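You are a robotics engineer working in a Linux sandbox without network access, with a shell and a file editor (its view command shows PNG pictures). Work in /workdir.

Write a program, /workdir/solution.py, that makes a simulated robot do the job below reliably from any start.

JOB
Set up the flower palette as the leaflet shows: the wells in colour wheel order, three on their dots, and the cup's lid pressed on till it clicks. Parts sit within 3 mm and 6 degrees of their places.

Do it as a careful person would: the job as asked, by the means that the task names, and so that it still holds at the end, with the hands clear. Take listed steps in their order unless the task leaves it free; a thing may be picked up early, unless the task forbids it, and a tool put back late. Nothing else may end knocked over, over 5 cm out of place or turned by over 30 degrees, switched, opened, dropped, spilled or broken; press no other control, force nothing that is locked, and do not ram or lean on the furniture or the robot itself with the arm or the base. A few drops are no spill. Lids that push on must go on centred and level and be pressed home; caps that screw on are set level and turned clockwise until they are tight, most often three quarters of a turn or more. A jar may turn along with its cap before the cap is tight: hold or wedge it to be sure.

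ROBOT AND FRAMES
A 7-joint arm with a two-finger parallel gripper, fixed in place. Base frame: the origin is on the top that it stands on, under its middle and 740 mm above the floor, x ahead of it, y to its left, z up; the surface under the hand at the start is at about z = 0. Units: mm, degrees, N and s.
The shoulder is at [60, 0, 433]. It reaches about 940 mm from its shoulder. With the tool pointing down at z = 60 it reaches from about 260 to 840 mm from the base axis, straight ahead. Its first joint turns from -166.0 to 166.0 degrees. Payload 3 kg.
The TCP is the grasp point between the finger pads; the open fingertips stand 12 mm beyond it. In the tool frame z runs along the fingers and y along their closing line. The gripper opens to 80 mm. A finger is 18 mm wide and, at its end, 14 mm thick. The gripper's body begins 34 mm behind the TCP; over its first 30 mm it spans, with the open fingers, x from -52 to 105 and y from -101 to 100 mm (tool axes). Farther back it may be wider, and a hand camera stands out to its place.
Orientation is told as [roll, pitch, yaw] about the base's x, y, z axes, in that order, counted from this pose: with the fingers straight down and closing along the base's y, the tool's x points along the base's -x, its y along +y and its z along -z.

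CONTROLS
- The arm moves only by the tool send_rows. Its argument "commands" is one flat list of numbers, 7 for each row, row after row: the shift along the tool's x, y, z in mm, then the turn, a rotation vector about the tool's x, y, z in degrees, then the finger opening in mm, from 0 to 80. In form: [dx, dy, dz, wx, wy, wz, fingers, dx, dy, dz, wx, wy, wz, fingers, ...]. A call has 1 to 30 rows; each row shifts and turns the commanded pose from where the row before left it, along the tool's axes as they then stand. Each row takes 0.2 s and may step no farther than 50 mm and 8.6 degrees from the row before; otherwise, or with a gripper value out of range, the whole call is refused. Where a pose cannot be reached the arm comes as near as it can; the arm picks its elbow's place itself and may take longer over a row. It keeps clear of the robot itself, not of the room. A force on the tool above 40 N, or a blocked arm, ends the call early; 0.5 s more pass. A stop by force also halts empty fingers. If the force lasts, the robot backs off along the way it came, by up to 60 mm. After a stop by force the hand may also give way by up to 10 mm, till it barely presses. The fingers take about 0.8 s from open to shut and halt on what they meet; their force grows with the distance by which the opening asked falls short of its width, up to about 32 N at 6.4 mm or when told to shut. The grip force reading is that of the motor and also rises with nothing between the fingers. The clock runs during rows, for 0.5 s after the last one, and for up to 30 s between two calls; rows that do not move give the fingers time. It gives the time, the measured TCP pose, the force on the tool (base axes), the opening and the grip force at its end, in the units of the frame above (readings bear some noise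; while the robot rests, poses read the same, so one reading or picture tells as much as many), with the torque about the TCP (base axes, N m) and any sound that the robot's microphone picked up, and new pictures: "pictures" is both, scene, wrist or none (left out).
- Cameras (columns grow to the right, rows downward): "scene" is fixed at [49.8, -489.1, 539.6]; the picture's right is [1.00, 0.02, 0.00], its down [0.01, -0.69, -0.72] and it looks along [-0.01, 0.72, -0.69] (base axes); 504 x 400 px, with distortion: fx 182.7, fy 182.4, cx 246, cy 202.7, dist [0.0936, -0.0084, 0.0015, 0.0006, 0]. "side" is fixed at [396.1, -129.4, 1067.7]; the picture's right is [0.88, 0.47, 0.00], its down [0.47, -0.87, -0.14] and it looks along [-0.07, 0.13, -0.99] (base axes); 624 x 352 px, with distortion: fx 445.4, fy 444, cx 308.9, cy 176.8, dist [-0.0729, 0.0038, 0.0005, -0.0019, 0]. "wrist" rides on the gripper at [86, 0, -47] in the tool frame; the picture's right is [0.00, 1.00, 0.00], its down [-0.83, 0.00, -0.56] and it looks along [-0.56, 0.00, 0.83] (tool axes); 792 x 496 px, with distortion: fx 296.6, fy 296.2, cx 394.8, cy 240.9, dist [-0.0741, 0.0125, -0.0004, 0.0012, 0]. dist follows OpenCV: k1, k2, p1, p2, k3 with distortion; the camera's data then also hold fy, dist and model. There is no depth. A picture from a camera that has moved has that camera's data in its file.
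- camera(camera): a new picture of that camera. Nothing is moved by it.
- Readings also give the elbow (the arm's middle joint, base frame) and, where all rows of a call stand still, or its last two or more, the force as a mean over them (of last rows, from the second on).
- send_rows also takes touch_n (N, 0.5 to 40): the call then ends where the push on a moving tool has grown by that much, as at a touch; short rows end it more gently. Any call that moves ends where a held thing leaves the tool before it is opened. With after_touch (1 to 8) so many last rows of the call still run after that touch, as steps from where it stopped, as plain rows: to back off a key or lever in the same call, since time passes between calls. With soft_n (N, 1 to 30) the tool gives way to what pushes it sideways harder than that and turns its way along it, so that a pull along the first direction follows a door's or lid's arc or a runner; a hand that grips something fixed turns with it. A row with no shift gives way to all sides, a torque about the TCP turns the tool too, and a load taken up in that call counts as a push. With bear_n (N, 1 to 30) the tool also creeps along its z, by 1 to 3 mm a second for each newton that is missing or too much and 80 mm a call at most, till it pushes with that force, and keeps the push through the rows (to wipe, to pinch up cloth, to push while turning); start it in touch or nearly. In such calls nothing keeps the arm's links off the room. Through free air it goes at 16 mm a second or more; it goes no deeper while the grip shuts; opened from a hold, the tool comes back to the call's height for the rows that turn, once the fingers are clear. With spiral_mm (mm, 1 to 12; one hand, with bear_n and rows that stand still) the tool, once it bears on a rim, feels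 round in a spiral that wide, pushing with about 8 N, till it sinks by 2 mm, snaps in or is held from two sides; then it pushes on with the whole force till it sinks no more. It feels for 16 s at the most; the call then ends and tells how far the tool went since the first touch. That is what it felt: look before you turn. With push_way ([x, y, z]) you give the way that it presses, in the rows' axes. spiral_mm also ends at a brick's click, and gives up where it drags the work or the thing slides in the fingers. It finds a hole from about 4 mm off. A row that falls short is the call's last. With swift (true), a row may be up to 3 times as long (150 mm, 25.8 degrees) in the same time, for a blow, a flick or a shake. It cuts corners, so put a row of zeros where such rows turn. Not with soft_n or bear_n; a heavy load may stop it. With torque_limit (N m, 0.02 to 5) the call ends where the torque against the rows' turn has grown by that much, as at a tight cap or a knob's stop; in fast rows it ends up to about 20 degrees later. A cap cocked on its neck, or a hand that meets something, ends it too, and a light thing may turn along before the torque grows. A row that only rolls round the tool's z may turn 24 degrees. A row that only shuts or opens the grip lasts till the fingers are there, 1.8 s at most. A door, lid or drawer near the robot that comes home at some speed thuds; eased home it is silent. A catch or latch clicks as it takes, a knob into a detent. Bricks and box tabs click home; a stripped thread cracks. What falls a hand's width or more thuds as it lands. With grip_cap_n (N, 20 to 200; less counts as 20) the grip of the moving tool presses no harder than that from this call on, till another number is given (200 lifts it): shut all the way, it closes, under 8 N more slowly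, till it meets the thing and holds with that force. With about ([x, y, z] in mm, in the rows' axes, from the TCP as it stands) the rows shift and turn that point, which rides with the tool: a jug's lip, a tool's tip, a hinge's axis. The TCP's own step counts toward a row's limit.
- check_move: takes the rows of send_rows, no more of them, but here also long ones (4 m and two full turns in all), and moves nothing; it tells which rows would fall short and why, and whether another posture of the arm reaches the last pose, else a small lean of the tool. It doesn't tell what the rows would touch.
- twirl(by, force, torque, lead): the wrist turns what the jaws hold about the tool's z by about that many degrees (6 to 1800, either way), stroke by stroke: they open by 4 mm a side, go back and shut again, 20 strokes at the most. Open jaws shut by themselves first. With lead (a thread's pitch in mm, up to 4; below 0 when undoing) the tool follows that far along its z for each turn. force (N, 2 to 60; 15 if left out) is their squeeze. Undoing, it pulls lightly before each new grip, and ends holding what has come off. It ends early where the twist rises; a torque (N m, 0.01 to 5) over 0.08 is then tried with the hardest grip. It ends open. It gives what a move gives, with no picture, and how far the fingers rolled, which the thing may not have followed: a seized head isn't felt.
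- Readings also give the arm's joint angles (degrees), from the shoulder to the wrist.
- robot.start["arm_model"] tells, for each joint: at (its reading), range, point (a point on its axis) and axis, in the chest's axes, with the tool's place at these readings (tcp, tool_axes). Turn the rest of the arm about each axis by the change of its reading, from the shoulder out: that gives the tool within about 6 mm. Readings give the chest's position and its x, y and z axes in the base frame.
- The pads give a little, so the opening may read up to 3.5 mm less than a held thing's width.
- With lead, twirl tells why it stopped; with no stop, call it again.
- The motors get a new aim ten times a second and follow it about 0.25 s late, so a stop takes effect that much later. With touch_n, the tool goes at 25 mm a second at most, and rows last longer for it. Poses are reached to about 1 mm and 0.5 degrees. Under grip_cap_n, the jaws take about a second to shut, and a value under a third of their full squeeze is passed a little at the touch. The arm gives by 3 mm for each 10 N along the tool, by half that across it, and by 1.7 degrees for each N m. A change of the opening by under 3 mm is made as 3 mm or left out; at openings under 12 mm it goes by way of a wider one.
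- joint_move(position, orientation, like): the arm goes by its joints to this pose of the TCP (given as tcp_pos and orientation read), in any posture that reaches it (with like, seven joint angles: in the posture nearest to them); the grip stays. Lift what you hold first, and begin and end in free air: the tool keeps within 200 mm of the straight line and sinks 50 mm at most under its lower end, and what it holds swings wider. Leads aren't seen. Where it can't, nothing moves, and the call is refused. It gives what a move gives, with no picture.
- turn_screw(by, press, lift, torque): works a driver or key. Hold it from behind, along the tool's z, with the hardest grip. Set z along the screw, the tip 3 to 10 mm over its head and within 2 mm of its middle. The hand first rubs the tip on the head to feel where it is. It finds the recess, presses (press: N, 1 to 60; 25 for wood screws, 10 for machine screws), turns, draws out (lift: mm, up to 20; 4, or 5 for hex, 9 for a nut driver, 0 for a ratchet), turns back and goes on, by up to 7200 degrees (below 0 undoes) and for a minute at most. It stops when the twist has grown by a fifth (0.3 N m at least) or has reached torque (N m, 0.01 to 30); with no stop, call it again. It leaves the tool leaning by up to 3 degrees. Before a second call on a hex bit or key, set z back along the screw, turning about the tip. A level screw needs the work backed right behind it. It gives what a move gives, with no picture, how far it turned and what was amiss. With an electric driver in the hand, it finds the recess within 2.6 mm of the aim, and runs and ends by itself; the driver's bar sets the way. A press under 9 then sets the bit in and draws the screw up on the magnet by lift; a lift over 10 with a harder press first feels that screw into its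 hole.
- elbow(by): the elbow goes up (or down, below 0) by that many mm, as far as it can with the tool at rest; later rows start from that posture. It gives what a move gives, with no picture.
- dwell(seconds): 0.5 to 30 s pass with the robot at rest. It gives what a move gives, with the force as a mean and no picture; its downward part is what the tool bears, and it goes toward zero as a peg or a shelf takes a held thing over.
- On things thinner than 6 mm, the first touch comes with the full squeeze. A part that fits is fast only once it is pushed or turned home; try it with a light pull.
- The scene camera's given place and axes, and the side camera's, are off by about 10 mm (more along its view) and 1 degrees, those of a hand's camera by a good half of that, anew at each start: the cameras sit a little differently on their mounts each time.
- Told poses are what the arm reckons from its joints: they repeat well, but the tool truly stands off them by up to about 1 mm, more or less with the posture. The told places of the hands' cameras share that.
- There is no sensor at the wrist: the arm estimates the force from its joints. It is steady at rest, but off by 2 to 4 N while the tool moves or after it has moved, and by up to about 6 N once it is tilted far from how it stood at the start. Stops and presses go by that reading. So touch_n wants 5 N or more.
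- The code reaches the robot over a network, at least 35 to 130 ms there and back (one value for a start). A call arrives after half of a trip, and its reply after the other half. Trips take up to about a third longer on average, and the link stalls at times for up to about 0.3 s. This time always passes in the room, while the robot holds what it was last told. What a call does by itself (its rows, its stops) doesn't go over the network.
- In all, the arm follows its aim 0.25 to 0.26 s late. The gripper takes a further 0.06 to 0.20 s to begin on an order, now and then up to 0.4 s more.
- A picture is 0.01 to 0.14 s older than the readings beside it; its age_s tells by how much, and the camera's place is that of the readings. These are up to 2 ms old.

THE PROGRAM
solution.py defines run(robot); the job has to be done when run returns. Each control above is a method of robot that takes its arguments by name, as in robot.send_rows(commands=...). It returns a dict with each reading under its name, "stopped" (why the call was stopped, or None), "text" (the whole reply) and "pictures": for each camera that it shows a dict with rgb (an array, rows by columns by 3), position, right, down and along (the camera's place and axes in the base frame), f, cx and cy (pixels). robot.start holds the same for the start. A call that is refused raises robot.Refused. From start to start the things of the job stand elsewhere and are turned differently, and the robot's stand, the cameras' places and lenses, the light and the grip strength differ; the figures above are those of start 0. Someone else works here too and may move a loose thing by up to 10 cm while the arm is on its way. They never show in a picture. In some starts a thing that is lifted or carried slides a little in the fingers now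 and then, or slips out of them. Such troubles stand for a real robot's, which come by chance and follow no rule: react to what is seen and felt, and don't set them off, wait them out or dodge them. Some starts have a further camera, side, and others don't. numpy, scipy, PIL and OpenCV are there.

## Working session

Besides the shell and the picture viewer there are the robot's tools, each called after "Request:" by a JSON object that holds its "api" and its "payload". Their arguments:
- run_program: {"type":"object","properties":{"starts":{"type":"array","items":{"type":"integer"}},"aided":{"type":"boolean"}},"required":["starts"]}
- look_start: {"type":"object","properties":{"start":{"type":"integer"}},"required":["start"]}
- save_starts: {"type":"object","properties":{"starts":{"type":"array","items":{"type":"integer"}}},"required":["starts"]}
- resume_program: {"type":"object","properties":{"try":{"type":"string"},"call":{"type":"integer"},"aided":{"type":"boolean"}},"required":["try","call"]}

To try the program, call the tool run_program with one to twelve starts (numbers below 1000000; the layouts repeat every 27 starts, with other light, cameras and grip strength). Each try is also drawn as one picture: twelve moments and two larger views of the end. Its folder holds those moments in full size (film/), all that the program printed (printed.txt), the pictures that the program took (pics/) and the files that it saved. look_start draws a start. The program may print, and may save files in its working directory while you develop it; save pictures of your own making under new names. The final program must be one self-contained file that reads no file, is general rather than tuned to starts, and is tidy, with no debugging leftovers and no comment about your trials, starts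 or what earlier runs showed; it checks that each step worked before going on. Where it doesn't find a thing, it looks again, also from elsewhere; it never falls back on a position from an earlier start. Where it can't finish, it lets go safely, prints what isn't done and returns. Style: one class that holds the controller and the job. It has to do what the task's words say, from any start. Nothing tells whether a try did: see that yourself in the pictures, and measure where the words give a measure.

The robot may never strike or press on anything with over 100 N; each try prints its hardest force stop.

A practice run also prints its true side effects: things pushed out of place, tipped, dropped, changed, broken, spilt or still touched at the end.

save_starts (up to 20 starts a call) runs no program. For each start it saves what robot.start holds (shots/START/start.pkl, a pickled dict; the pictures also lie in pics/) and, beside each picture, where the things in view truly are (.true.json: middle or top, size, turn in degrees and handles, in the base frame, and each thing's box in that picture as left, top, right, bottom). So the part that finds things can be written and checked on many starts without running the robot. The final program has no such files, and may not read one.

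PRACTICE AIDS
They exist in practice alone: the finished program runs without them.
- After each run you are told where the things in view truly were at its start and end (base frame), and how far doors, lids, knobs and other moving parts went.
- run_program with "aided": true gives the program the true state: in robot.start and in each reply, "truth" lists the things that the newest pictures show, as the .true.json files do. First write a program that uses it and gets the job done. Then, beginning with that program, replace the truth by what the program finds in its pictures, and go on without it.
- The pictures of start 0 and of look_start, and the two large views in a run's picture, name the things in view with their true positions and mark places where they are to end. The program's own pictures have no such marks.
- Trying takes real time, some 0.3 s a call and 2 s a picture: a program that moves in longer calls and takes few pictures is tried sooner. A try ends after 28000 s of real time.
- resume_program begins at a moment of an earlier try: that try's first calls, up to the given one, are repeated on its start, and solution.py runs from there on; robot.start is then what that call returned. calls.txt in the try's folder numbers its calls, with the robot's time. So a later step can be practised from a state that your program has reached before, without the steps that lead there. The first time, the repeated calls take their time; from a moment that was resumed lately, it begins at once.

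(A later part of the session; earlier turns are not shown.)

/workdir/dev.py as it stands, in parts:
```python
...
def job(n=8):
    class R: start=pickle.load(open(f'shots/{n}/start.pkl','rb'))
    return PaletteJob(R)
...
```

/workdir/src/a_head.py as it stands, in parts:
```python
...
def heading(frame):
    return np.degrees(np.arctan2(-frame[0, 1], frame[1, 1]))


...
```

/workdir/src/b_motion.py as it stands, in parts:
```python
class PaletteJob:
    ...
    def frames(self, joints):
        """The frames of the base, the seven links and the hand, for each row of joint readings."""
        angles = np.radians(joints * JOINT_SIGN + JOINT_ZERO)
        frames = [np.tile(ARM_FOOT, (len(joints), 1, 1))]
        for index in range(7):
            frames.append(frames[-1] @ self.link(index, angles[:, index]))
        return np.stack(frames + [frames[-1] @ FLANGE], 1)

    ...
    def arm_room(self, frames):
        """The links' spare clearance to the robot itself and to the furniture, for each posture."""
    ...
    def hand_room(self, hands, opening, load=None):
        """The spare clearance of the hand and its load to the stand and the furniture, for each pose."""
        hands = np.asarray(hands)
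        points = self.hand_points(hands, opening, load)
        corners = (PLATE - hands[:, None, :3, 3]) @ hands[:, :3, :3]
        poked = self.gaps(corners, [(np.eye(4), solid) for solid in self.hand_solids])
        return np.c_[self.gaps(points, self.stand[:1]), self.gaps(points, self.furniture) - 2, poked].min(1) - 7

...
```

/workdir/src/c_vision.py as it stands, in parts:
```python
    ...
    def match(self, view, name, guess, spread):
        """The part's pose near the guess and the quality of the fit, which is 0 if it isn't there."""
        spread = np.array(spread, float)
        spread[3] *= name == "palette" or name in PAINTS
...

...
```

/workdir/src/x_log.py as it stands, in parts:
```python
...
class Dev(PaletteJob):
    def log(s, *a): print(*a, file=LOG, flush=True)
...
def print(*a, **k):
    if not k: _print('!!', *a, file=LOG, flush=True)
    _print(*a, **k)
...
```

```bash
cd /workdir; L=runs/013_start8/log.txt; cat > t20.py <<'E'
exec(open('dev.py').read())
import re
j=job(8); last=None
for l in open('runs/013_start8/log.txt'):
    m=re.match(r'  (\d+) ([js]) .*q \[(.*?)\]',l); r=re.match(r'(\d+) joint_move REFUSED \[.*?\] \[(.*?)\]',l)
    q=np.array((m[3] if m else r[2]).split(),float) if m or r else None
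    if r or (m and m[2]=='j' and (375<int(m[1])<456)):
        F=j.frames(np.linspace(last,q,12)); H=F[-1,-1]; print('REF' if r else 'ok ',(r or m)[1],q.astype(int).tolist(),np.round(H[:3,3]).astype(int).tolist(),'yaw %.0f lean %.0f'%(heading(H),np.degrees(np.arcsin(H[2,0]))),'arm %.0f/%.0f hand %.0f/%.0f'%(j.arm_room(F).min(),j.arm_room(F)[-1],j.hand_room(F[:,-1],32).min(),j.hand_room(F[:,-1],32)[-1]),'dq %.0f'%np.abs(q-last).max())
    if m: last=q
E
python3 t20.py; grep -A4 "^    grip" $L | grep -B4 "^!! yellow\|^!! amber\|^!! teal" | grep "grip\|!!"; grep -B6 "^!! red" $L | cut -c1-120
```

```text
ok  384 [44, 27, -8, 162, -22, -10, 24] [304, 212, 80] yaw -145 lean -1 arm 40/40 hand 55/64 dq 20
REF 385 [20, 28, 1, 152, -106, 1, 64] [292, 178, 81] yaw -117 lean 0 arm 38/38 hand 37/37 dq 84
ok  386 [53, 30, -26, 163, -52, -16, 20] [289, 173, 79] yaw -119 lean 0 arm 40/40 hand 36/36 dq 30
REF 387 [7, 27, 8, 155, -115, 4, 40] [280, 147, 85] yaw -91 lean 0 arm 40/41 hand 17/30 dq 63
REF 388 [17, 28, 0, 153, -121, 1, 49] [278, 142, 80] yaw -91 lean 1 arm 40/40 hand 17/25 dq 69
ok  389 [61, 33, -36, 163, -60, -21, 8] [288, 158, 82] yaw -100 lean 0 arm 38/38 hand 31/31 dq 12
REF 390 [29, 29, -5, 148, -150, -4, 76] [273, 137, 84] yaw -81 lean 1 arm 34/34 hand 17/23 dq 90
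ok  391 [47, 28, -14, 162, -36, -11, 4] [294, 203, 77] yaw -114 lean 0 arm 37/37 hand 31/39 dq 24
ok  392 [47, 28, -3, 158, -7, -6, -1] [307, 248, 76] yaw -128 lean 0 arm 35/35 hand 39/79 dq 29
ok  403 [46, 28, -2, 159, -7, -7, -1] [301, 245, 75] yaw -128 lean 0 arm 35/35 hand 73/73 dq 2
ok  413 [44, 27, -5, 162, -14, -9, -11] [300, 217, 78] yaw -116 lean 0 arm 27/27 hand 50/50 dq 10
ok  414 [32, 28, 16, 163, 40, -12, -71] [292, 188, 78] yaw -102 lean 1 arm 15/15 hand 34/34 dq 60
REF 415 [64, 28, -9, 154, 108, 4, -143] [286, 164, 82] yaw -89 lean 1 arm 15/49 hand 31/31 dq 72
ok  416 [16, 32, 32, 162, 61, -19, -106] [285, 169, 80] yaw -90 lean 0 arm 15/36 hand 30/30 dq 35
REF 417 [67, 28, -14, 156, 115, 6, -164] [280, 136, 84] yaw -77 lean 1 arm 36/45 hand 19/27 dq 58
ok  418 [16, 32, 32, 162, 61, -19, -106] [285, 169, 80] yaw -90 lean 0 arm 36/36 hand 30/30 dq 0
ok  419 [12, 32, 34, 165, 57, -21, -112] [277, 155, 82] yaw -81 lean 1 arm 36/40 hand 25/25 dq 6
REF 420 [59, 28, -7, 155, 119, 3, -170] [273, 135, 82] yaw -76 lean 1 arm 35/43 hand 19/21 dq 62
ok  421 [5, 34, 37, 166, 57, -24, -120] [277, 138, 81] yaw -77 lean 1 arm 40/44 hand 25/25 dq 8
REF 422 [-67, -43, 131, 162, 111, 33, -152] [275, 131, 84] yaw -70 lean 0 arm 20/45 hand 25/25 dq 94
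ok  423 [-9, 28, 12, 161, 37, -10, -124] [374, -30, 77] yaw -91 lean 0 arm 44/45 hand 25/118 dq 25
ok  424 [-40, 29, 0, 154, 10, -4, -126] [338, -256, 76] yaw -104 lean 1 arm 45/46 hand 109/113 dq 31
ok  435 [-41, 29, 1, 154, 16, -2, 49] [327, -255, 73] yaw 75 lean 0 arm 15/40 hand 105/105 dq 174
ok  445 [-21, 28, 12, 158, 46, -7, 35] [370, -104, 78] yaw 89 lean 1 arm 40/41 hand 107/113 dq 30
REF 446 [26, 28, -4, 153, 108, 2, -8] [342, 21, 81] yaw 102 lean -0 arm 29/29 hand 84/84 dq 62
ok  447 [-18, 30, 27, 160, 60, -14, 28] [358, -8, 80] yaw 99 lean 1 arm 41/41 hand 101/101 dq 15
REF 448 [52, 28, -18, 156, 110, 9, -2] [323, 64, 84] yaw 108 lean 0 arm 35/35 hand 61/66 dq 70
ok  449 [5, 28, 12, 156, 64, -6, 30] [380, 23, 80] yaw 102 lean 0 arm 41/41 hand 101/122 dq 23
ok  450 [29, 28, -3, 152, 91, 2, 10] [371, 54, 82] yaw 105 lean 1 arm 38/38 hand 113/113 dq 27
ok  451 [50, 28, -15, 154, 98, 8, 10] [345, 86, 83] yaw 109 lean 1 arm 38/38 hand 88/88 dq 21
ok  452 [83, 34, -37, 156, 102, 21, 16] [325, 116, 83] yaw 112 lean 1 arm 38/39 hand 70/70 dq 33
ok  453 [105, 37, -44, 163, 113, 28, 15] [263, 122, 85] yaw 117 lean 1 arm 39/39 hand 20/20 dq 22
    grip [9.1 0.1 17.2 -179.8 -1.2 0.1]
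!! yellow: the arm can't get there
    grip [8.9 0.1 17.7 179.6 -0.7 0.3]
!! yellow: the arm can't get there
    grip [8.8 0.4 17.0 -179.7 -1.3 0.2]
!! amber: the arm can't get there
    grip [11.5 0.2 19.8 -179.9 -24.2 -0.2]
!! teal: the arm can't get there
  219 j t276.4 [388.7 50.8 81.4] F [-0 -2 0] w31.5 q [-25 28 21 157 -20 5 62]   
  220 j t277.9 [305.7 -78.4 86.4] F [-1 -2 -0] w31.5 q [-46 26 7 168 -41 -9 94]   
  222 s t278.7 [306.0 -78.4 86.3] F [-1 -3 -0] w31.5 q [-46 26 7 168 -41 -9 94] {'pictures': 'wrist'}  
    match red q0.59 d [-0.5 0.4 0.3 -0.2 -0.6 -0.0] err [0.9 0.3 1.5 -0.4]
    grip [11.0 -0.3 18.7 -179.5 -12.1 0.4]
    match palette q0.57 d [-0.1 -0.4 -0.3 -0.0 -0.2 0.4] err [0.9 0.4 -0.2 -0.4]
!! red: the way to its place has changed
```

```bash
cd /workdir; ls; wc -l src/*; cat mk.sh
```

```text
col.py
corr8.npy
dev.py
e1.py
explore.py
geo.py
kin.py
lay.py
log.txt
m8.npy
m_a.txt
m_b.txt
mk.sh
mock.py
mont.py
pics
runs
shots
solution.py
src
start0
t1.py
t10.py
t11.py
t12.py
t13.py
t14.py
t15.py
t16.py
t17.py
t18.py
t19.py
t2.py
t20.py
t21.py
t22.py
t3.py
t4.py
t5.py
t6.py
t7.py
t8.py
t9.py
  143 src/a_head.py
  289 src/b_motion.py
  278 src/c_vision.py
  409 src/d_job.py
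   68 src/x_log.py
 1187 total
#!/bin/sh
cat src/a_head.py src/b_motion.py src/c_vision.py src/d_job.py > solution.py
if [ -n "$1" ]; then cat src/x_$1.py >> solution.py; fi
python3 -c "import solution" && wc -l solution.py
```

```bash
cd /workdir; cat src/a_head.py src/b_motion.py
```

```text
"""Set up the flower palette: the dish, the twelve wells, the cup and its lid.

Lengths are in mm and angles in degrees. A pose is a 4 x 4 matrix in the base frame. A part's
origin is the middle of its foot; a well's x runs to its tip, the palette's to the yellow seat.
"""
import itertools
from types import SimpleNamespace

import cv2
import numpy as np
from scipy.optimize import least_squares
from scipy.spatial import ConvexHull
from scipy.spatial.transform import Rotation
from scipy.stats import siegelslopes


def pose(x=0.0, y=0.0, z=0.0, yaw=0.0, pitch=0.0, roll=0.0):
    matrix = np.eye(4)
    matrix[:3, :3] = Rotation.from_euler("ZYX", [yaw, pitch, roll], degrees=True).as_matrix()
    matrix[:3, 3] = x, y, z
    return matrix


def shifted(frame, shift):
    matrix = frame.copy()
    matrix[:len(shift), 3] += shift
    return matrix


def placed(frame, points):
    return points @ frame[:3, :3].T + frame[:3, 3]


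def heading(frame):
    return np.degrees(np.arctan2(-frame[0, 1], frame[1, 1]))


def upright(frame):
    return pose(*frame[:3, 3], heading(frame))


def turn_between(a, b):
    return np.degrees(Rotation.from_matrix(a[:3, :3].T @ b[:3, :3]).as_rotvec())


def differ(a, b, shift, turn):
    return np.linalg.norm(a[:3, 3] - b[:3, 3]) > shift or np.linalg.norm(turn_between(a, b)) > turn


def wrapped(angle):
    return (angle + 180) % 360 - 180


def circle(radius, sides=24):
    angle = np.arange(sides) * 2 * np.pi / sides
    return radius * np.c_[np.cos(angle), np.sin(angle)]


def outward(outline):
    side = np.roll(outline, -1, 0) - outline
    return np.c_[side[:, 1], -side[:, 0]] / np.linalg.norm(side, axis=1)[:, None]


def grown(outline, by):
    after = outward(outline)
    before = np.roll(after, 1, 0)
    return outline + by * (after + before) / (1 + (after * before).sum(1))[:, None]


def level(outline, z):
    return np.c_[outline, np.full(len(outline), z)]


def prism(outline, foot, top):
    return np.r_[level(outline, foot), level(outline, top)]


def box(xs, ys, zs):
    return np.array([(x, y, z) for x in xs for y in ys for z in zs], float)


# The paints in wheel order: hue, and brightness against the well's white rim.
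PAINTS = {
    "yellow": (48, 1.2), "amber": (34, 1.15), "orange": (16, 1.2), "red": (0, 1.05), "rose": (337, 1.17),
    "plum": (327, 0.65), "violet": (263, 0.9), "ultramarine": (237, 0.7), "sky blue": (208, 1.1),
    "teal": (178, 0.65), "green": (122, 0.55), "lime": (75, 0.9)}

# The parts. A wall is (outline, top, foot, facing, shading). It faces outward (1) or inward (-1);
# shading says whether the level face is sure to be the brighter one at its top and at its foot.
PETAL = np.array([(28, 0), (12, 16), (-4, 16), (-28, 5), (-28, -5), (-4, -16), (12, -16)])
SEATS = [pose(yaw=-30 * k) @ pose(94, 0, 14) for k in range(12)]
DOTS = {"yellow": 0, "red": 3, "ultramarine": 7}
DOT_PLACES = np.array([placed(SEATS[k], np.array([3.5, 0, 0.2])) for k in DOTS.values()])
WALLS = {
    "well": [(PETAL, 20, 0, 1, (1, 0)), (grown(PETAL, -1.6), 20, 16.5, -1, (1, 0))],
    "dish": [(circle(52.1, 32), 13, 0, 1, (1, 0)), (circle(48.9, 32), 13, None, -1, (1, 0)),
             (circle(26.3), 26, None, 1, (1, 0)), (circle(22.9), 26, None, -1, (1, 0))],
    "cup": [(circle(21.9), 46, 0, 1, (0, 0)), (circle(18.8), 46, None, -1, (1, 0))],
    "lid": [(circle(23.5), 10.5, 7, 1, (0, 0)), (circle(9, 12), 24, None, 1, (0, 0))],
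    "palette": [(circle(131, 96), 14, None, 1, (0, 0)),
                (circle(55.8, 32), 19, 14, 1, (1, 1)), (circle(53.3, 32), 19, 14, -1, (1, 1))]
    + [(placed(seat, level(grown(PETAL, by), 0))[:, :2], 19, 14, facing, (1, 1))
       for seat in SEATS for by, facing in ((1.15, -1), (3.65, 1))],
}
BODIES = {
    "well": [prism(PETAL, 0, 20)],
    "dish": [prism(circle(52, 16), 0, 13), prism(circle(26, 16), 0, 26)],
    "cup": [prism(circle(22, 16), 0, 46)],
    "lid": [prism(circle(23.5, 16), 0, 10.5), prism(circle(9, 8), 0, 25)],
    "palette": [prism(circle(131, 24), 0, 19)],
}
# The leaflet's steps: each part, what it goes on, and its pose there.
STEPS = {"dish": ("palette", pose(z=14)), **{name: ("palette", seat) for name, seat in zip(PAINTS, SEATS)},
         "cup": ("dish", pose(z=3)), "lid": ("cup", pose(z=39))}
# How each kind is taken: the fingertips' height above its foot, its width, the opening to let it go,
# and how far the hand rises to be clear of it.
HOLDS = {"well": (6.5, 32, 37, 25), "dish": (14.5, 52, 68, 25), "cup": (28, 44, 60, 33), "lid": (12, 18, 36, 25)}
# The leaflet, and the space above and behind it that the arm keeps out of, from the leaflet's foot.
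LEAFLET = np.r_[box((0, 193), (-320, 320), (0,)), box((96,), (-320, 320), (265,))]
KEEP_OUT = [box((195, 600), (-1500, 1500), (0, 1500)), box((15, 600), (-1500, 1500), (560, 1500))]

# The arm. The hand frame is the tool frame turned over: z runs up the fingers, x to the camera.
LINKS = [(0, 333, 0), (0, 0, -90), (0, 316, 90), (82.5, 0, 90), (-82.5, 384, -90), (0, 0, 90), (88, 0, 90)]
JOINT_SIGN = np.array([1, 1, 1, -1, 1, -1, 1])
JOINT_ZERO = np.array([0, 0, 0, 0, 0, 180, 45])
ARM_FOOT = pose(60, 0, 100)
SHOULDER = np.array([60, 0, 433.0])
FLANGE = pose(z=207, yaw=135, roll=180)
CAMERA = np.array([86, 0, 47.0])
PLATE = box((-193, 147), (-130, 216), (70, 100))
POLE = prism(circle(35, 8) + (-160, 185), 100, 1500)
HAND = [box((-20, 20), (-102, 102), (36, 116)), box((-52, -20), (-16, 16), (49, 87))] + [
    np.array([(x, y, z) for x, z in side for y in (-15, 15)], float)
    for side in ([(79, 68), (100, 55), (94, 90), (114, 75)], [(20, 96), (20, 110), (84, 76), (94, 90)])]
FINGER = [box((-9, 9), (0, 14), (-12, 20)), box((-10, 10), (0, 31), (20, 36))]
# Balls that cover the arm: link (0 is the base), x, y, z in the link's frame, radius.
BALLS = np.array([
    (0, 0, 0, 50, 78), (0, -60, 0, 50, 80), (0, 0, 0, 100, 65), (0, -100, 0, 50, 70),
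    (1, 0, -80, 0, 60), (1, 0, -30, 0, 60), (1, 0, -20, -60, 60), (1, 0, 0, -120, 60), (1, 0, 0, -170, 60),
    (2, 0, 0, 30, 60), (2, 0, 0, 80, 60), (2, 0, -60, 20, 60), (2, 0, -120, 0, 60), (2, 0, -170, 0, 60),
    (3, 0, 0, -100, 60), (3, 80, 60, 0, 55), (4, 0, 0, 60, 55), (4, -80, 80, 0, 60),
    (5, 0, 0, -220, 60), (5, 0, 50, -180, 50), (5, 0, 85, -120, 35), (5, 0, 92, -70, 35), (5, 0, 65, 0, 62),
    (6, 0, 0, 0, 50), (6, 80, -10, 0, 50), (6, 80, 35, 0, 52), (7, 0, 0, 70, 50), (7, 45, 45, 85, 32)])


class PaletteJob:
    """Drives the arm through the job, with the wrist camera as its eye."""

    def __init__(self, robot):
        self.robot = robot
        self.reply = robot.start
        self.range = np.array(robot.start["arm_model"]["range"], float)
        self.aim = self.hand()
        self.opening = 80.0
        self.mount = np.zeros(6)
        self.white = np.ones(3, np.float32)
        self.edges = {kind: self.edge_model(walls) for kind, walls in WALLS.items()}
        self.bodies = {kind: [self.solid(body) for body in bodies] for kind, bodies in BODIES.items()}
        self.hand_solids = [self.solid(block) for block in HAND]
        self.finger_solids = [self.solid(block) for block in FINGER]
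        self.hand_skin = np.concatenate([self.skin(block) for block in HAND])
        self.finger_skin = np.concatenate([self.skin(block) for block in FINGER])
        self.stand = [(np.eye(4), self.solid(block)) for block in (PLATE, POLE)]
        self.furniture = []
        self.parts = {}
        self.home = set()
        self.spots = []
        self.failed = []
        self.way_back = []
        self.held = None

    # Geometry: a solid is a convex body, given by the directions and distances of its bounding planes.

    @staticmethod
    def solid(corners):
        ways = np.delete(box((-1, 0, 1), (-1, 0, 1), (-1, 0, 1)), 13, 0)
        ways = np.r_[ConvexHull(corners).equations[:, :3], ways]
        ways = np.unique(np.round(ways / np.linalg.norm(ways, axis=1)[:, None], 4), axis=0)
        return ways, (corners @ ways.T).max(0)

    @staticmethod
    def skin(corners):
        """Points about 10 mm apart along the edges of a block of eight corners."""
        pairs = [(corners[i], corners[i | bit]) for i in range(8) for bit in (1, 2, 4) if not i & bit]
        return np.concatenate([np.linspace(a, b, int(np.linalg.norm(b - a) / 10) + 2) for a, b in pairs])

    @staticmethod
    def gaps(points, solids):
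        """How far each point is from the nearest of the (frame, solid) pairs."""
        nearest = np.full(points.shape[:-1], np.inf)
        for frame, (ways, limits) in solids:
            beyond = (points - frame[:3, 3]) @ (frame[:3, :3] @ ways.T) - limits
            nearest = np.minimum(nearest, beyond.max(-1))
        return nearest

    @staticmethod
    def hidden(eye, points, solids, margin=0.0):
        """Which points cannot be seen from the eye for one of the solids, grown by the margin."""
        blocked = np.zeros(len(points), bool)
        for frame, (ways, limits) in solids:
            ways = frame[:3, :3] @ ways.T
            rate = (eye - points) @ ways + 1e-9
            share = (limits + margin - (points - frame[:3, 3]) @ ways) / rate
            enters = np.where(rate < 0, share, 0).max(1).clip(0, None)
            blocked |= enters < np.where(rate > 0, share, 1).min(1).clip(None, 1)
        return blocked

    @staticmethod
    def kind(name):
        return "well" if name in PAINTS else name

    def things(self, *but):
        """The solids of the parts that stand about."""
        but += (self.held.name,) if self.held else ()
        return [(frame, body) for name, frame in self.parts.items() if name not in but
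                for body in self.bodies[self.kind(name)]]

    # Kinematics and clearances.

    @staticmethod
    def link(index, angles):
        a, d, alpha = LINKS[index]
        turn = np.tile(pose(z=d), (len(angles), 1, 1))
        turn[:, 0, 0] = turn[:, 1, 1] = np.cos(angles)
        turn[:, 1, 0] = np.sin(angles)
        turn[:, 0, 1] = -np.sin(angles)
        return pose(a, roll=alpha) @ turn

    def frames(self, joints):
        """The frames of the base, the seven links and the hand, for each row of joint readings."""
        angles = np.radians(joints * JOINT_SIGN + JOINT_ZERO)
        frames = [np.tile(ARM_FOOT, (len(joints), 1, 1))]
        for index in range(7):
            frames.append(frames[-1] @ self.link(index, angles[:, index]))
        return np.stack(frames + [frames[-1] @ FLANGE], 1)

    def solve(self, hand):
        """Joint readings that give this pose of the hand, one set for every few degrees of the last joint."""
        t7 = np.radians(np.arange(*self.range[6], 3.0) + JOINT_ZERO[6])
        sixth = hand @ np.linalg.inv(FLANGE) @ np.linalg.inv(self.link(6, t7))
        v = np.einsum("nji,nj->ni", sixth[:, :3, :3], SHOULDER - sixth[:, :3, 3])
        offset, upper, fore = LINKS[3][0], LINKS[2][1], LINKS[4][1]
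        a, b = np.hypot(upper, offset), np.hypot(fore, offset)
        solutions = []
        with np.errstate(invalid="ignore"):
            t4 = np.arccos((a * a + b * b - (v * v).sum(1)) / (2 * a * b))
            t4 += np.arctan2(upper, offset) + np.arctan2(fore, offset) - 2 * np.pi
            elbow = self.link(3, t4)
            u = np.array([-offset, 0, -upper]) @ elbow[:, :3, :3] - (-offset, fore, 0)
            bend = np.arcsin(u[:, 1] / np.hypot(v[:, 0], v[:, 1]))
            for t6 in np.array([bend, np.pi - bend]) - np.arctan2(v[:, 1], v[:, 0]):
                wrist = self.link(5, t6)
                w = np.einsum("nij,nj->ni", wrist[:, :3, :3], v) * np.sign(u[:, :1])
                t5 = np.arctan2(-w[:, 1], w[:, 0])
                third = sixth[:, :3, :3] @ (elbow @ self.link(4, t5) @ wrist)[:, :3, :3].transpose(0, 2, 1)
                for side in (1, -1):
                    t1 = np.arctan2(side * third[:, 1, 2], side * third[:, 0, 2])
                    t2 = side * np.arccos(third[:, 2, 2].clip(-1, 1))
                    t3 = np.arctan2(side * third[:, 2, 1], -side * third[:, 2, 0])
                    solutions.append(np.c_[t1, t2, t3, t4, t5, t6, t7])
        joints = (np.degrees(np.concatenate(solutions)) - JOINT_ZERO) * JOINT_SIGN
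        joints[:, 5] = wrapped(joints[:, 5] - 90) + 90
        return joints[((joints > self.range[:, 0]) & (joints < self.range[:, 1])).all(1)]

    def arm_room(self, frames):
        """The links' spare clearance to the robot itself and to the furniture, for each posture."""
        link, radius = BALLS[:, 0], BALLS[:, 4]
        balls = np.einsum("nbij,bj->nbi", frames[:, link, :3], np.c_[BALLS[:, 1:4], np.ones(len(BALLS))])
        trunk, wrist, moving = link <= 2, link >= 5, link >= 3
        apart = np.linalg.norm(balls[:, trunk, None] - balls[:, None, wrist], axis=-1)
        apart -= radius[trunk, None] + radius[wrist]
        hand = frames[:, -1]
        in_hand = (balls[:, link <= 5] - hand[:, None, :3, 3]) @ hand[:, :3, :3]
        to_hand = self.gaps(in_hand, [(np.eye(4), solid) for solid in self.hand_solids]) - radius[link <= 5]
        to_room = self.gaps(balls[:, moving], self.stand + self.furniture) - radius[moving]
        to_table = balls[:, moving, 2] - radius[moving] - 55
        return np.c_[apart.min(1), to_hand, to_room - 5, to_table].min(1) - 14

    def hand_points(self, hands, opening, load):
        finger = self.finger_skin + (0, opening / 2, 0)
        skin = np.r_[self.hand_skin, finger, finger * (1, -1, 1)]
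        if load:
            skin = np.r_[skin, placed(load.grip, np.concatenate(BODIES[self.kind(load.name)]))]
        return skin @ hands[:, :3, :3].transpose(0, 2, 1) + hands[:, None, :3, 3]

    def hand_room(self, hands, opening, load=None):
        """The spare clearance of the hand and its load to the stand and the furniture, for each pose."""
        hands = np.asarray(hands)
        points = self.hand_points(hands, opening, load)
        corners = (PLATE - hands[:, None, :3, 3]) @ hands[:, :3, :3]
        poked = self.gaps(corners, [(np.eye(4), solid) for solid in self.hand_solids])
        return np.c_[self.gaps(points, self.stand[:1]), self.gaps(points, self.furniture) - 2, poked].min(1) - 7

    def low_room(self, hands, opening, things, load=None):
        """The clearance of the hand and its load to the table and these things, for each pose."""
        points = self.hand_points(np.asarray(hands), opening, load)
        room = points[..., 2].copy()
        low = room < 95
        for frame, body in things:
            near = low & (np.abs(points[..., :2] - frame[:2, 3]).max(-1) < body[1].max() + 20)
            room[near] = np.minimum(room[near], self.gaps(points[near], [(frame, body)]))
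        return room.min(1)

    def postures(self, hand, spare=9.0):
        """The postures for a pose of the hand that have this much room to spare, and how awkward each is."""
        joints = self.solve(hand)
        if not len(joints):
            return joints, np.zeros(0)
        play = np.minimum(joints - self.range[:, 0], self.range[:, 1] - joints).min(1)
        room = np.minimum(self.arm_room(self.frames(joints)), 3 * (play - 3))
        cost = np.abs(joints[:, [2, 4]]) @ (0.8, 0.4) + 3 * (25 - room).clip(0, None)
        for failed in self.failed:
            cost += 150 * np.exp(-np.abs(joints - failed).max(1) / 25)
        return joints[room > spare], cost[room > spare]

    # Motion.

    def hand(self):
        roll, pitch, yaw = self.reply["orientation"]
        return pose(*self.reply["tcp_pos"], yaw, pitch, roll) @ pose(yaw=180)

    def joints(self):
        return np.array(self.reply["joint angles"], float)

    def rows_to(self, goals, step):
        rows, here = [], self.aim
        for goal in goals:
            shift, turn = goal[:3, 3] - here[:3, 3], turn_between(here, goal)
            count = int(max(np.linalg.norm(shift) / step, np.linalg.norm(turn) / 7)) + 1
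            axes = here[:3, :3]
            for _ in range(count):
                rows += [*(shift @ axes / count * (1, -1, -1)), *(turn / count * (1, -1, -1)), self.opening]
                axes = axes @ Rotation.from_rotvec(turn / count, degrees=True).as_matrix()
            here = goal
        return [float(number) for number in rows]

    def reachable(self, *goals):
        return "fall short" not in self.robot.check_move(commands=self.rows_to(goals, 25))["text"]

    def glide(self, *goals, step=25.0, touch=None, pictures="none"):
        """Move the hand in straight lines. Returns whether it got there without a stop."""
        begin = self.aim
        guard = {"touch_n": touch} if touch else {}
        self.reply = self.robot.send_rows(commands=self.rows_to(goals, step), pictures=pictures, **guard)
        self.aim = goals[-1]
        if "on the row's line" in (self.reply["stopped"] or "") and len(goals) == 1:
            line = self.aim[:3, 3] - begin[:3, 3]
            share = (self.hand()[:3, 3] - begin[:3, 3]) @ line / max(line @ line, 1e-6)
            self.aim = shifted(self.aim, (np.clip(share, 0, 1) - 1) * line)
        elif self.reply["stopped"]:
            self.aim = self.hand()
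        self.check_hold()
        return not self.reply["stopped"]

    def check_hold(self):
        if self.held and self.reply["grip_width"] < self.held.width - 4:
            name, self.parts[self.held.name] = self.held.name, self.hand() @ self.held.grip
            self.held = None
            raise RuntimeError(f"the {name} slipped out of the fingers")

    def fingers(self, opening, pictures="none"):
        self.opening = float(opening)
        self.glide(self.aim, pictures=pictures)

    def path_is_clear(self, way):
        """Whether straight joint moves through these postures keep their distance from everything."""
        joints = np.concatenate([np.linspace(a, b, int(np.abs(b - a).max() / 2.5) + 3) for a, b in zip(way, way[1:])])
        frames = self.frames(joints)
        room = self.arm_room(frames)
        if room.min() < min(0, room[0] - 1):
            return False
        hands, opening = frames[:, -1], self.reply["grip_width"]
        if self.held and (hands @ self.held.grip)[:, 2, 2].min() < np.cos(np.radians(25)):
            return False
        rooms = (self.hand_room(hands, opening, self.held) - 3, hands[:, 2, 3] - 65,
                 self.low_room(hands, opening, self.things(), self.held) - 10)
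        return all(room.min() >= min(0, room[0] - 1, room[-1] - 1) for room in rooms)

    def route(self, goal):
        """Postures that lead to the goal round the base, low and without tipping what is held."""
        start = self.joints()
        if not self.held and self.path_is_clear([start, goal]):
            return [goal]
        hands = self.frames(np.linspace(start, goal, 25))[:, -1]
        yaws = np.unwrap([heading(hand) for hand in hands], period=360)[[0, -1]]
        x, y, z = (hands[[0, -1], :3, 3] - SHOULDER * (1, 1, 0)).T
        ends = np.c_[np.hypot(x, y), np.arctan2(y, x), z, yaws, -np.degrees(np.arcsin(hands[[0, -1], 2, 0]))]
        count = int(np.abs(goal - start).max() / 40) + 1
        detours = [(lift, push, whole) for lift in (0, 20, 45, 90, 160) for push in (0, 40, -40, 90, -90, 150)
                   for whole in (False, True)]
        for lift, push, whole in sorted(detours, key=lambda d: d[0] + 0.3 * abs(d[1]) + 10 * d[2]):
            shares = np.linspace(0, 1, count + 1 + bool(lift or push or whole))
            way = [start]
            for share in shares if whole else shares[1:-1]:
                radius, bearing, height, yaw, pitch = ends[0] + share * (ends[1] - ends[0])
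                place = SHOULDER[:2] + (radius + push) * np.array([np.cos(bearing), np.sin(bearing)])
                joints, cost = self.postures(pose(*place, height + lift, yaw, pitch))
                if not len(joints):
                    break
                way.append(joints[(np.abs(joints - start - share * (goal - start)).sum(1) + 0.3 * cost).argmin()])
            else:
                if self.path_is_clear(way + [goal]):
                    return way[1:] + [goal]
        return None

    def travel(self, goal):
        """Go through free air to a posture. Returns whether there was a way."""
        way = self.route(goal)
        for joints in way or ():
            hand = self.frames(joints[None])[0, -1]
            orientation = Rotation.from_matrix((hand @ pose(yaw=180))[:3, :3]).as_euler("xyz", degrees=True)
            try:
                self.reply = self.robot.joint_move(
                    position=hand[:3, 3].tolist(), orientation=orientation.tolist(), like=joints.tolist())
            except self.robot.Refused:
                self.failed.append(joints)
                return False
            self.aim = self.hand() if self.reply["stopped"] else hand
            self.check_hold()
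            if self.reply["stopped"]:
                raise RuntimeError("the arm was stopped on its way")
        return way is not None

    def go_to(self, hands):
        """Travel to the handiest of these poses of the hand. Returns whether one was reached."""
        options = []
        for hand in hands:
            if self.hand_room([hand], self.opening)[0] > 10:
                joints, cost = self.postures(hand)
                cost = cost + 0.25 * np.abs(joints - self.joints()).sum(1)
                options += [(cost.min(), joints[cost.argmin()])] if len(joints) else []
        return any(self.travel(joints) for _, joints in sorted(options, key=lambda option: option[0])[:4])
```

```bash
cd /workdir; cat src/c_vision.py
```

```text
    # Pictures.

    def view(self, picture):
        """A wrist picture, with the camera's told pose and the fingers that stand in its way."""
        told = pose(*picture["position"])
        axes = np.array([picture[axis] for axis in ("right", "down", "along")])
        told[:3, :3] = Rotation.from_matrix(axes.T).as_matrix()
        lens = np.array([[picture["f"], 0, picture["cx"]], [0, picture["fy"], picture["cy"]], [0, 0, 1.0]])
        fingers = [(self.hand() @ pose(yaw=yaw) @ pose(y=self.reply["grip_width"] / 2), solid)
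                   for yaw in (0, 180) for solid in self.finger_solids]
        rgb = np.asarray(picture["rgb"], np.float32)
        return SimpleNamespace(told=told, lens=lens, dist=np.array(picture["dist"], float), fingers=fingers,
                               rgb=cv2.GaussianBlur(rgb, (0, 0), 1), log=np.log(cv2.GaussianBlur(rgb, (0, 0), 0.7) + 12))

    def look(self):
        self.glide(self.aim, pictures="wrist")
        return self.view(self.reply["pictures"]["wrist"])

    def eye(self, view):
        return view.told @ pose(*self.mount)

    def project(self, view, points):
        local = placed(np.linalg.inv(self.eye(view)), points)
        x, y = np.moveaxis(local[..., :2] / np.maximum(local[..., 2:], 1), -1, 0)
        r2 = np.minimum(x * x + y * y, 4)
        k1, k2, p1, p2, k3 = view.dist
        radial = 1 + r2 * (k1 + r2 * (k2 + r2 * k3))
        bent = np.stack([x * radial + 2 * p1 * x * y + p2 * (r2 + 2 * x * x),
                         y * radial + 2 * p2 * x * y + p1 * (r2 + 2 * y * y)], -1)
        return bent * np.diag(view.lens)[:2] + view.lens[:2, 2]

    def onto_plane(self, view, pixels, z):
        flat = cv2.undistortPointsIter(np.array(pixels, float).reshape(-1, 1, 2), view.lens, view.dist, None, None,
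                                       (cv2.TERM_CRITERIA_COUNT, 20, 0))[:, 0]
        eye = self.eye(view)
        rays = level(flat, 1) @ eye[:3, :3].T
        return eye[:3, 3] + rays * (z - eye[2, 3]) / np.minimum(rays[:, 2:], -1e-3)

    @staticmethod
    def sample(image, pixels):
        places = pixels.reshape(len(pixels), -1, 2).astype(np.float32)
        values = cv2.remap(image, places, None, cv2.INTER_LINEAR, borderMode=cv2.BORDER_REPLICATE)
        return values.reshape(pixels.shape[:-1] + image.shape[2:])

    @staticmethod
    def inside(view, pixels, border=4):
        return ((pixels > border) & (pixels < np.array(view.rgb.shape[1::-1]) - 1 - border)).all(-1)

    def hsv(self, rgb):
        balanced = np.array(rgb / self.white, np.float32)
        return cv2.cvtColor(balanced.reshape(1, -1, 3), cv2.COLOR_RGB2HSV).reshape(balanced.shape)

    def covers(self, view, name):
        """The solids that may hide this part from the camera."""
        solids = self.things("palette", name) + self.stand[:1] + self.furniture[:1] + view.fingers
        if self.held and self.held.name != name:
            solids += [(self.hand() @ self.held.grip, body) for body in self.bodies[self.kind(self.held.name)]]
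        return solids

    # Fitting a part's edges to a picture.

    @staticmethod
    def edge_model(walls):
        """Short edges as (end, end, normal, normal, way to the brighter side).

        An edge shows where just one of its normals faces the eye.
        """
        edges, up, none = [], np.array([0, 0, 1.0]), np.zeros(3)
        for outline, top, foot, facing, shading in walls:
            normals = level(outward(outline) * facing, 0)
            for i, (a, b) in enumerate(zip(outline, np.roll(outline, -1, 0))):
                lines = [(np.r_[a, top], np.r_[b, top], up, none, -normals[i] * shading[0])]
                if foot is not None:
                    lines.append((np.r_[a, foot], np.r_[b, foot], normals[i], none, normals[i] * shading[1]))
                    if facing > 0 and top - foot > 15:
                        lines.append((np.r_[a, foot], np.r_[a, top], normals[i], normals[i - 1], none))
                for begin, end, *faces in lines:
                    cuts = np.linspace(begin, end, int(np.linalg.norm(end - begin) / 14) + 2)
                    edges += [(*ends, *faces) for ends in zip(cuts, cuts[1:])]
        return np.array(edges)

    def profiles(self, view, kind, frame, reach, covers):
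        """For each edge in sight, the contrast across it in half pixels, and how it moves with the pose."""
        eye, edges = self.eye(view)[:3, 3], self.edges[kind]
        to_eye = placed(np.linalg.inv(frame), eye) - edges[:, 0]
        edges = edges[((to_eye * edges[:, 2]).sum(1) > 0) != ((to_eye * edges[:, 3]).sum(1) > 0)]
        local = np.linspace(edges[:, 0], edges[:, 1], 9, axis=1)[:, 1:-1]
        points = placed(frame, local)
        pixels = self.project(view, points)
        probes = points[:, ::3].reshape(-1, 3)
        own = [(frame, body) for body in self.bodies[kind][1:]]
        covered = self.hidden(eye, probes, covers, 1.5) | self.hidden(eye, probes, own, -1)
        along = pixels[:, -1] - pixels[:, 0]
        length = np.linalg.norm(along, axis=1)
        seen = ~covered.reshape(-1, 3).any(1) & self.inside(view, pixels).all(1) & (length > 2)
        if seen.sum() < 8:
            return None
        across = (along[:, ::-1] * (1, -1))[seen] / length[seen, None]
        middles, pixels = local[seen, 3], pixels[seen]
        moved = np.array([self.project(view, placed(frame @ pose(*step), middles)) for step in 0.1 * np.eye(6)])
        rates = ((moved - pixels[:, 3]) * across).sum(2).T / 0.1
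        span = int(min(1.3 * np.linalg.norm(rates * reach, axis=1).max(), 60)) + 4
        offsets = np.arange(-2 * span - 1, 2 * span + 2) / 2
        strips = self.sample(view.log, pixels[:, :, None] + offsets[:, None] * across[:, None, None]).mean(1)
        change = strips[:, 2:] - strips[:, :-2]
        brighter = self.project(view, placed(frame, middles + edges[seen, 4])) - pixels[:, 3]
        wrong_way = change.sum(2) * np.round((brighter * across).sum(1), 3)[:, None] < 0
        return np.linalg.norm(change, axis=2) * np.where(wrong_way, 0, 1), rates

    def fit(self, view, kind, guess, spread, covers):
        """The pose near the guess that suits the picture's edges best, and how well it does, from 0 to 1.

        The spread is the guess's uncertainty along and about its axes, in the order that pose takes them.
        """
        spread = np.maximum(spread, 0.01)
        reach = 2 * spread
        found = self.profiles(view, kind, guess, reach, covers)
        if found is None:
            return guess, 0.0
        contrast, rates = found
        strength = contrast / (contrast + 0.06)
        strength -= cv2.blur(strength, (15, 1))
        middle, best = strength.shape[1] // 2, np.zeros((1, 6))
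        random = np.random.default_rng(0)
        for scale, blur, keep in ((1, 2.5, 40), (0.2, 1.2, 10), (0.07, 0.6, 1)):
            steps = np.repeat(best, 4000 // len(best), 0) + random.uniform(-scale, scale, (4000, 6)) * reach
            steps = np.r_[best, steps.clip(-reach, reach)]
            index = (np.rint(2 * steps @ rates.T).astype(int) + middle).clip(0, 2 * middle)
            score = cv2.GaussianBlur(strength, (13, 1), blur)[np.arange(len(rates)), index].sum(1)
            best = steps[np.argsort(0.05 * ((steps / spread) ** 2).sum(1) - score)[:keep]]
        step = best[0]
        for window in (4, 3, 3):
            found = self.profiles(view, kind, guess @ pose(*step), 0, covers)
            if found is None:
                return guess, 0.0
            contrast, rates = found
            rows, middle = np.arange(len(rates)), contrast.shape[1] // 2
            near = np.arange(middle - window, middle + window + 1)
            peaks = (contrast[:, near] >= contrast[:, near - 1]) & (contrast[:, near] > contrast[:, near + 1])
            index = near[(peaks * contrast[:, near] * np.exp(-((near - middle) / window) ** 2)).argmax(1)]
            left, top, right = (contrast[rows, index + k] for k in (-1, 0, 1))
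            offset = (index - middle + ((right - left) / np.maximum(4 * top - 2 * left - 2 * right, 1e-6)).clip(-1, 1)) / 2
            weight = peaks.any(1) * top / (top + 0.04) / (1 + offset ** 2)
            normal = rates.T * weight / 0.4 ** 2
            step = step + np.linalg.solve(normal @ rates + np.diag(spread ** -2), normal @ offset - step / spread ** 2)
        return guess @ pose(*step), weight.mean()

    # Finding things.

    def blobs(self, view, name, z):
        """Patches of a paint, as they would lie at this height: (centre, area, direction of length)."""
        hsv = self.hsv(view.rgb)
        mask = (np.abs(wrapped(hsv[..., 0] - PAINTS[name][0])) < 13) & (hsv[..., 1] > 0.37) & (hsv[..., 2] > 12)
        mask = cv2.morphologyEx(mask.astype(np.uint8), cv2.MORPH_OPEN, np.ones((3, 3), np.uint8))
        found = []
        for contour in cv2.findContours(mask, cv2.RETR_EXTERNAL, cv2.CHAIN_APPROX_NONE)[0]:
            if len(contour) < 16 or not self.inside(view, contour, 1).all():
                continue
            outline = self.onto_plane(view, contour, z)[:, :2]
            m = cv2.moments((outline - outline[0]).astype(np.float32))
            if m["m00"] > 60:
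                centre = np.r_[outline[0] + np.array([m["m10"], m["m01"]]) / m["m00"], z]
                found.append((centre, m["m00"], np.degrees(np.arctan2(2 * m["mu11"], m["mu20"] - m["mu02"])) / 2))
        return found

    def rings(self, view, radius, z):
        """The likeliest centres of a level ring of this radius and height."""
        corner = self.eye(view)[:2, 3] - 360
        grid = box(range(720), range(720), (z,)).reshape(720, 720, 3) + (*corner, 0)
        pixels = self.project(view, grid)
        flat = self.sample(view.log, pixels).mean(2)
        dx, dy = (np.gradient(flat, axis=axis) * self.inside(view, pixels) for axis in (0, 1))
        slopes = (dx + 1j * dy) ** 2 / (dx ** 2 + dy ** 2 + 0.02 ** 2)
        x, y = np.ogrid[-60:61, -60:61]
        ring = np.exp(-((np.hypot(x, y) - radius) / 1.5) ** 2 + 2j * np.arctan2(y, x))
        votes = sum(cv2.filter2D(part(slopes).astype(np.float32), -1, part(ring)) for part in (np.real, np.imag))
        peaks = np.argwhere(votes == cv2.dilate(votes, np.ones((21, 21))))
        return [grid[i, k] for i, k in peaks[np.argsort(-votes[tuple(peaks.T)])[:8]]]

    def colours(self, view, frame, outline, z):
        return self.sample(view.rgb, self.project(view, placed(frame, level(outline, z))))

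    def looks_right(self, view, name, frame):
        """Whether what stands at this pose has the part's colour."""
        if name in PAINTS:
            hue, saturation, value = self.hsv(np.median(self.colours(view, frame, circle(6), 16.5), 0))
            corners = grown(PETAL, -0.8)
            rim = np.linspace(corners, np.roll(corners, 1, 0), 5).reshape(-1, 2)
            value /= np.percentile(self.colours(view, frame, rim, 20)[:, 1], 80)
            hues, values = np.array(list(PAINTS.values())).T
            misses = np.hypot(wrapped(hue - hues) / 4, np.log(max(value, 0.01) / values) / 0.25)
            return saturation > 0.35 and list(PAINTS)[misses.argmin()] == name
        if name == "palette":
            return True
        radius, z = {"dish": (38, 3), "cup": (14, 46), "lid": (17, 10)}[name]
        hue, saturation, value = self.hsv(np.median(self.colours(view, frame, circle(radius), z), 0))
        value /= np.percentile(self.colours(view, frame, circle(radius + 25), 0)[:, 1], 75) + 1
        bluish = saturation > 0.2 and abs(hue - 195) < 30
        return {"dish": saturation < 0.25 and value > 0.5, "cup": bluish, "lid": value < 0.5 and not bluish}[name]

    def match(self, view, name, guess, spread):
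        """The part's pose near the guess and the quality of the fit, which is 0 if it isn't there."""
        spread = np.array(spread, float)
        spread[3] *= name == "palette" or name in PAINTS
        frame, quality = self.fit(view, self.kind(name), guess, spread, self.covers(view, name))
        return frame, quality if quality > (0.3 if name == "palette" else 0.38) else 0.0

    def spot(self, view, name):
        """Where the picture shows the part, wherever that may be, or None."""
        if name == "palette":
            found = self.dots(view)
            guesses = [found[0]] if found else [
                pose(*centre[:2], 0, heading(self.parts[name])) for centre in self.rings(view, 55, 19)]
        elif name in PAINTS:
            guesses = [pose(*centre[:2], foot, direction + turn) @ pose(-1.5) for foot in (3, 16)
                       for centre, area, direction in self.blobs(view, name, foot + 17) if 400 < area < 1700
                       for turn in (0, 180)]
        else:
            radius, z = {"dish": (50.5, 13), "cup": (20, 46), "lid": (23.5, 10)}[name]
            guesses = [pose(*centre[:2], foot) for foot in (3, 16) for centre in self.rings(view, radius, foot + z)]
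        best, frame = 0.38 if name == "palette" else 0.48, None
        for guess in guesses:
            top = placed(guess, np.array([[0, 0, 20.0]]))
            if not self.hidden(self.eye(view)[:3, 3], top, self.covers(view, name))[0]:
                found, quality = self.match(view, name, guess, (3, 3, 2, 6, 0, 0))
                quality -= 0.005 * guess[2, 3]
                if quality > best and self.looks_right(view, name, found):
                    best, frame = quality, found
        return frame

    def dots(self, view):
        """The palette's pose by its three dots, and the dots' pixels, or None."""
        model = DOT_PLACES[:, :2] @ (1, 1j)
        options = [[centre for centre, area, _ in self.blobs(view, name, DOT_PLACES[0, 2]) if 110 < area < 400]
                   for name in DOTS]
        best = None
        for centres in map(np.array, itertools.product(*options)):
            seen = centres[:, :2] @ (1, 1j)
            turn = np.angle(((seen - seen.mean()) * (model - model.mean()).conj()).sum())
            origins = seen - model * np.exp(1j * turn)
            if origins.std() < (best[0] if best else 7):
                frame = pose(origins.mean().real, origins.mean().imag, 0, np.degrees(turn))
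                best = origins.std(), frame, self.project(view, centres)
        return best and best[1:]

    def calibrate(self, sightings):
        """Find how the camera sits on its mount, and the palette with it, from several views of the dots."""
        def misses(values):
            self.mount = values[:6]
            dots = placed(pose(*values[6:]), DOT_PLACES)
            pixels = [(self.project(view, dots) - seen).ravel() / 0.4 for view, seen in sightings]
            return np.r_[np.concatenate(pixels), values[:6] / (5, 5, 5, 0.7, 0.7, 0.7), values[8] / 0.3]

        palette = self.parts["palette"]
        result = least_squares(misses, np.r_[self.mount, palette[:3, 3], heading(palette)], loss="soft_l1")
        self.mount, self.parts["palette"] = result.x[:6], pose(*result.x[6:])
        return result

    def bare(self, views, points):
        """Which of these points show as bare table in any of the palette's views."""
        def tint(view, places):
            logs = np.log(self.sample(view.rgb, self.project(view, places)) / self.white + 2)
            return logs - logs.mean(-1, keepdims=True)

        around = placed(self.parts["palette"], level(circle(146, 72), 0))
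        table = np.median(np.concatenate([tint(view, around) for view in views]), 0)
        return np.any([self.inside(view, self.project(view, points))
                       & (np.linalg.norm(tint(view, points) - table, axis=-1) < np.linalg.norm(table) / 2)
                       for view in views], 0)

    def leaflet_foot(self, views):
        """The line where the bare table ends behind the palette, as a frame whose x points away."""
        along, across = np.arange(136, 240), np.arange(-100, 101, 8)
        points = placed(self.parts["palette"], box(along, across, (0,)).reshape(len(along), -1, 3))
        ends = along[np.cumsum(self.bare(views, points) - 0.5, 0).argmax(0)]
        slope, distance = siegelslopes(ends, across)
        return self.parts["palette"] @ pose(distance, yaw=-np.degrees(np.arctan(slope)))
```

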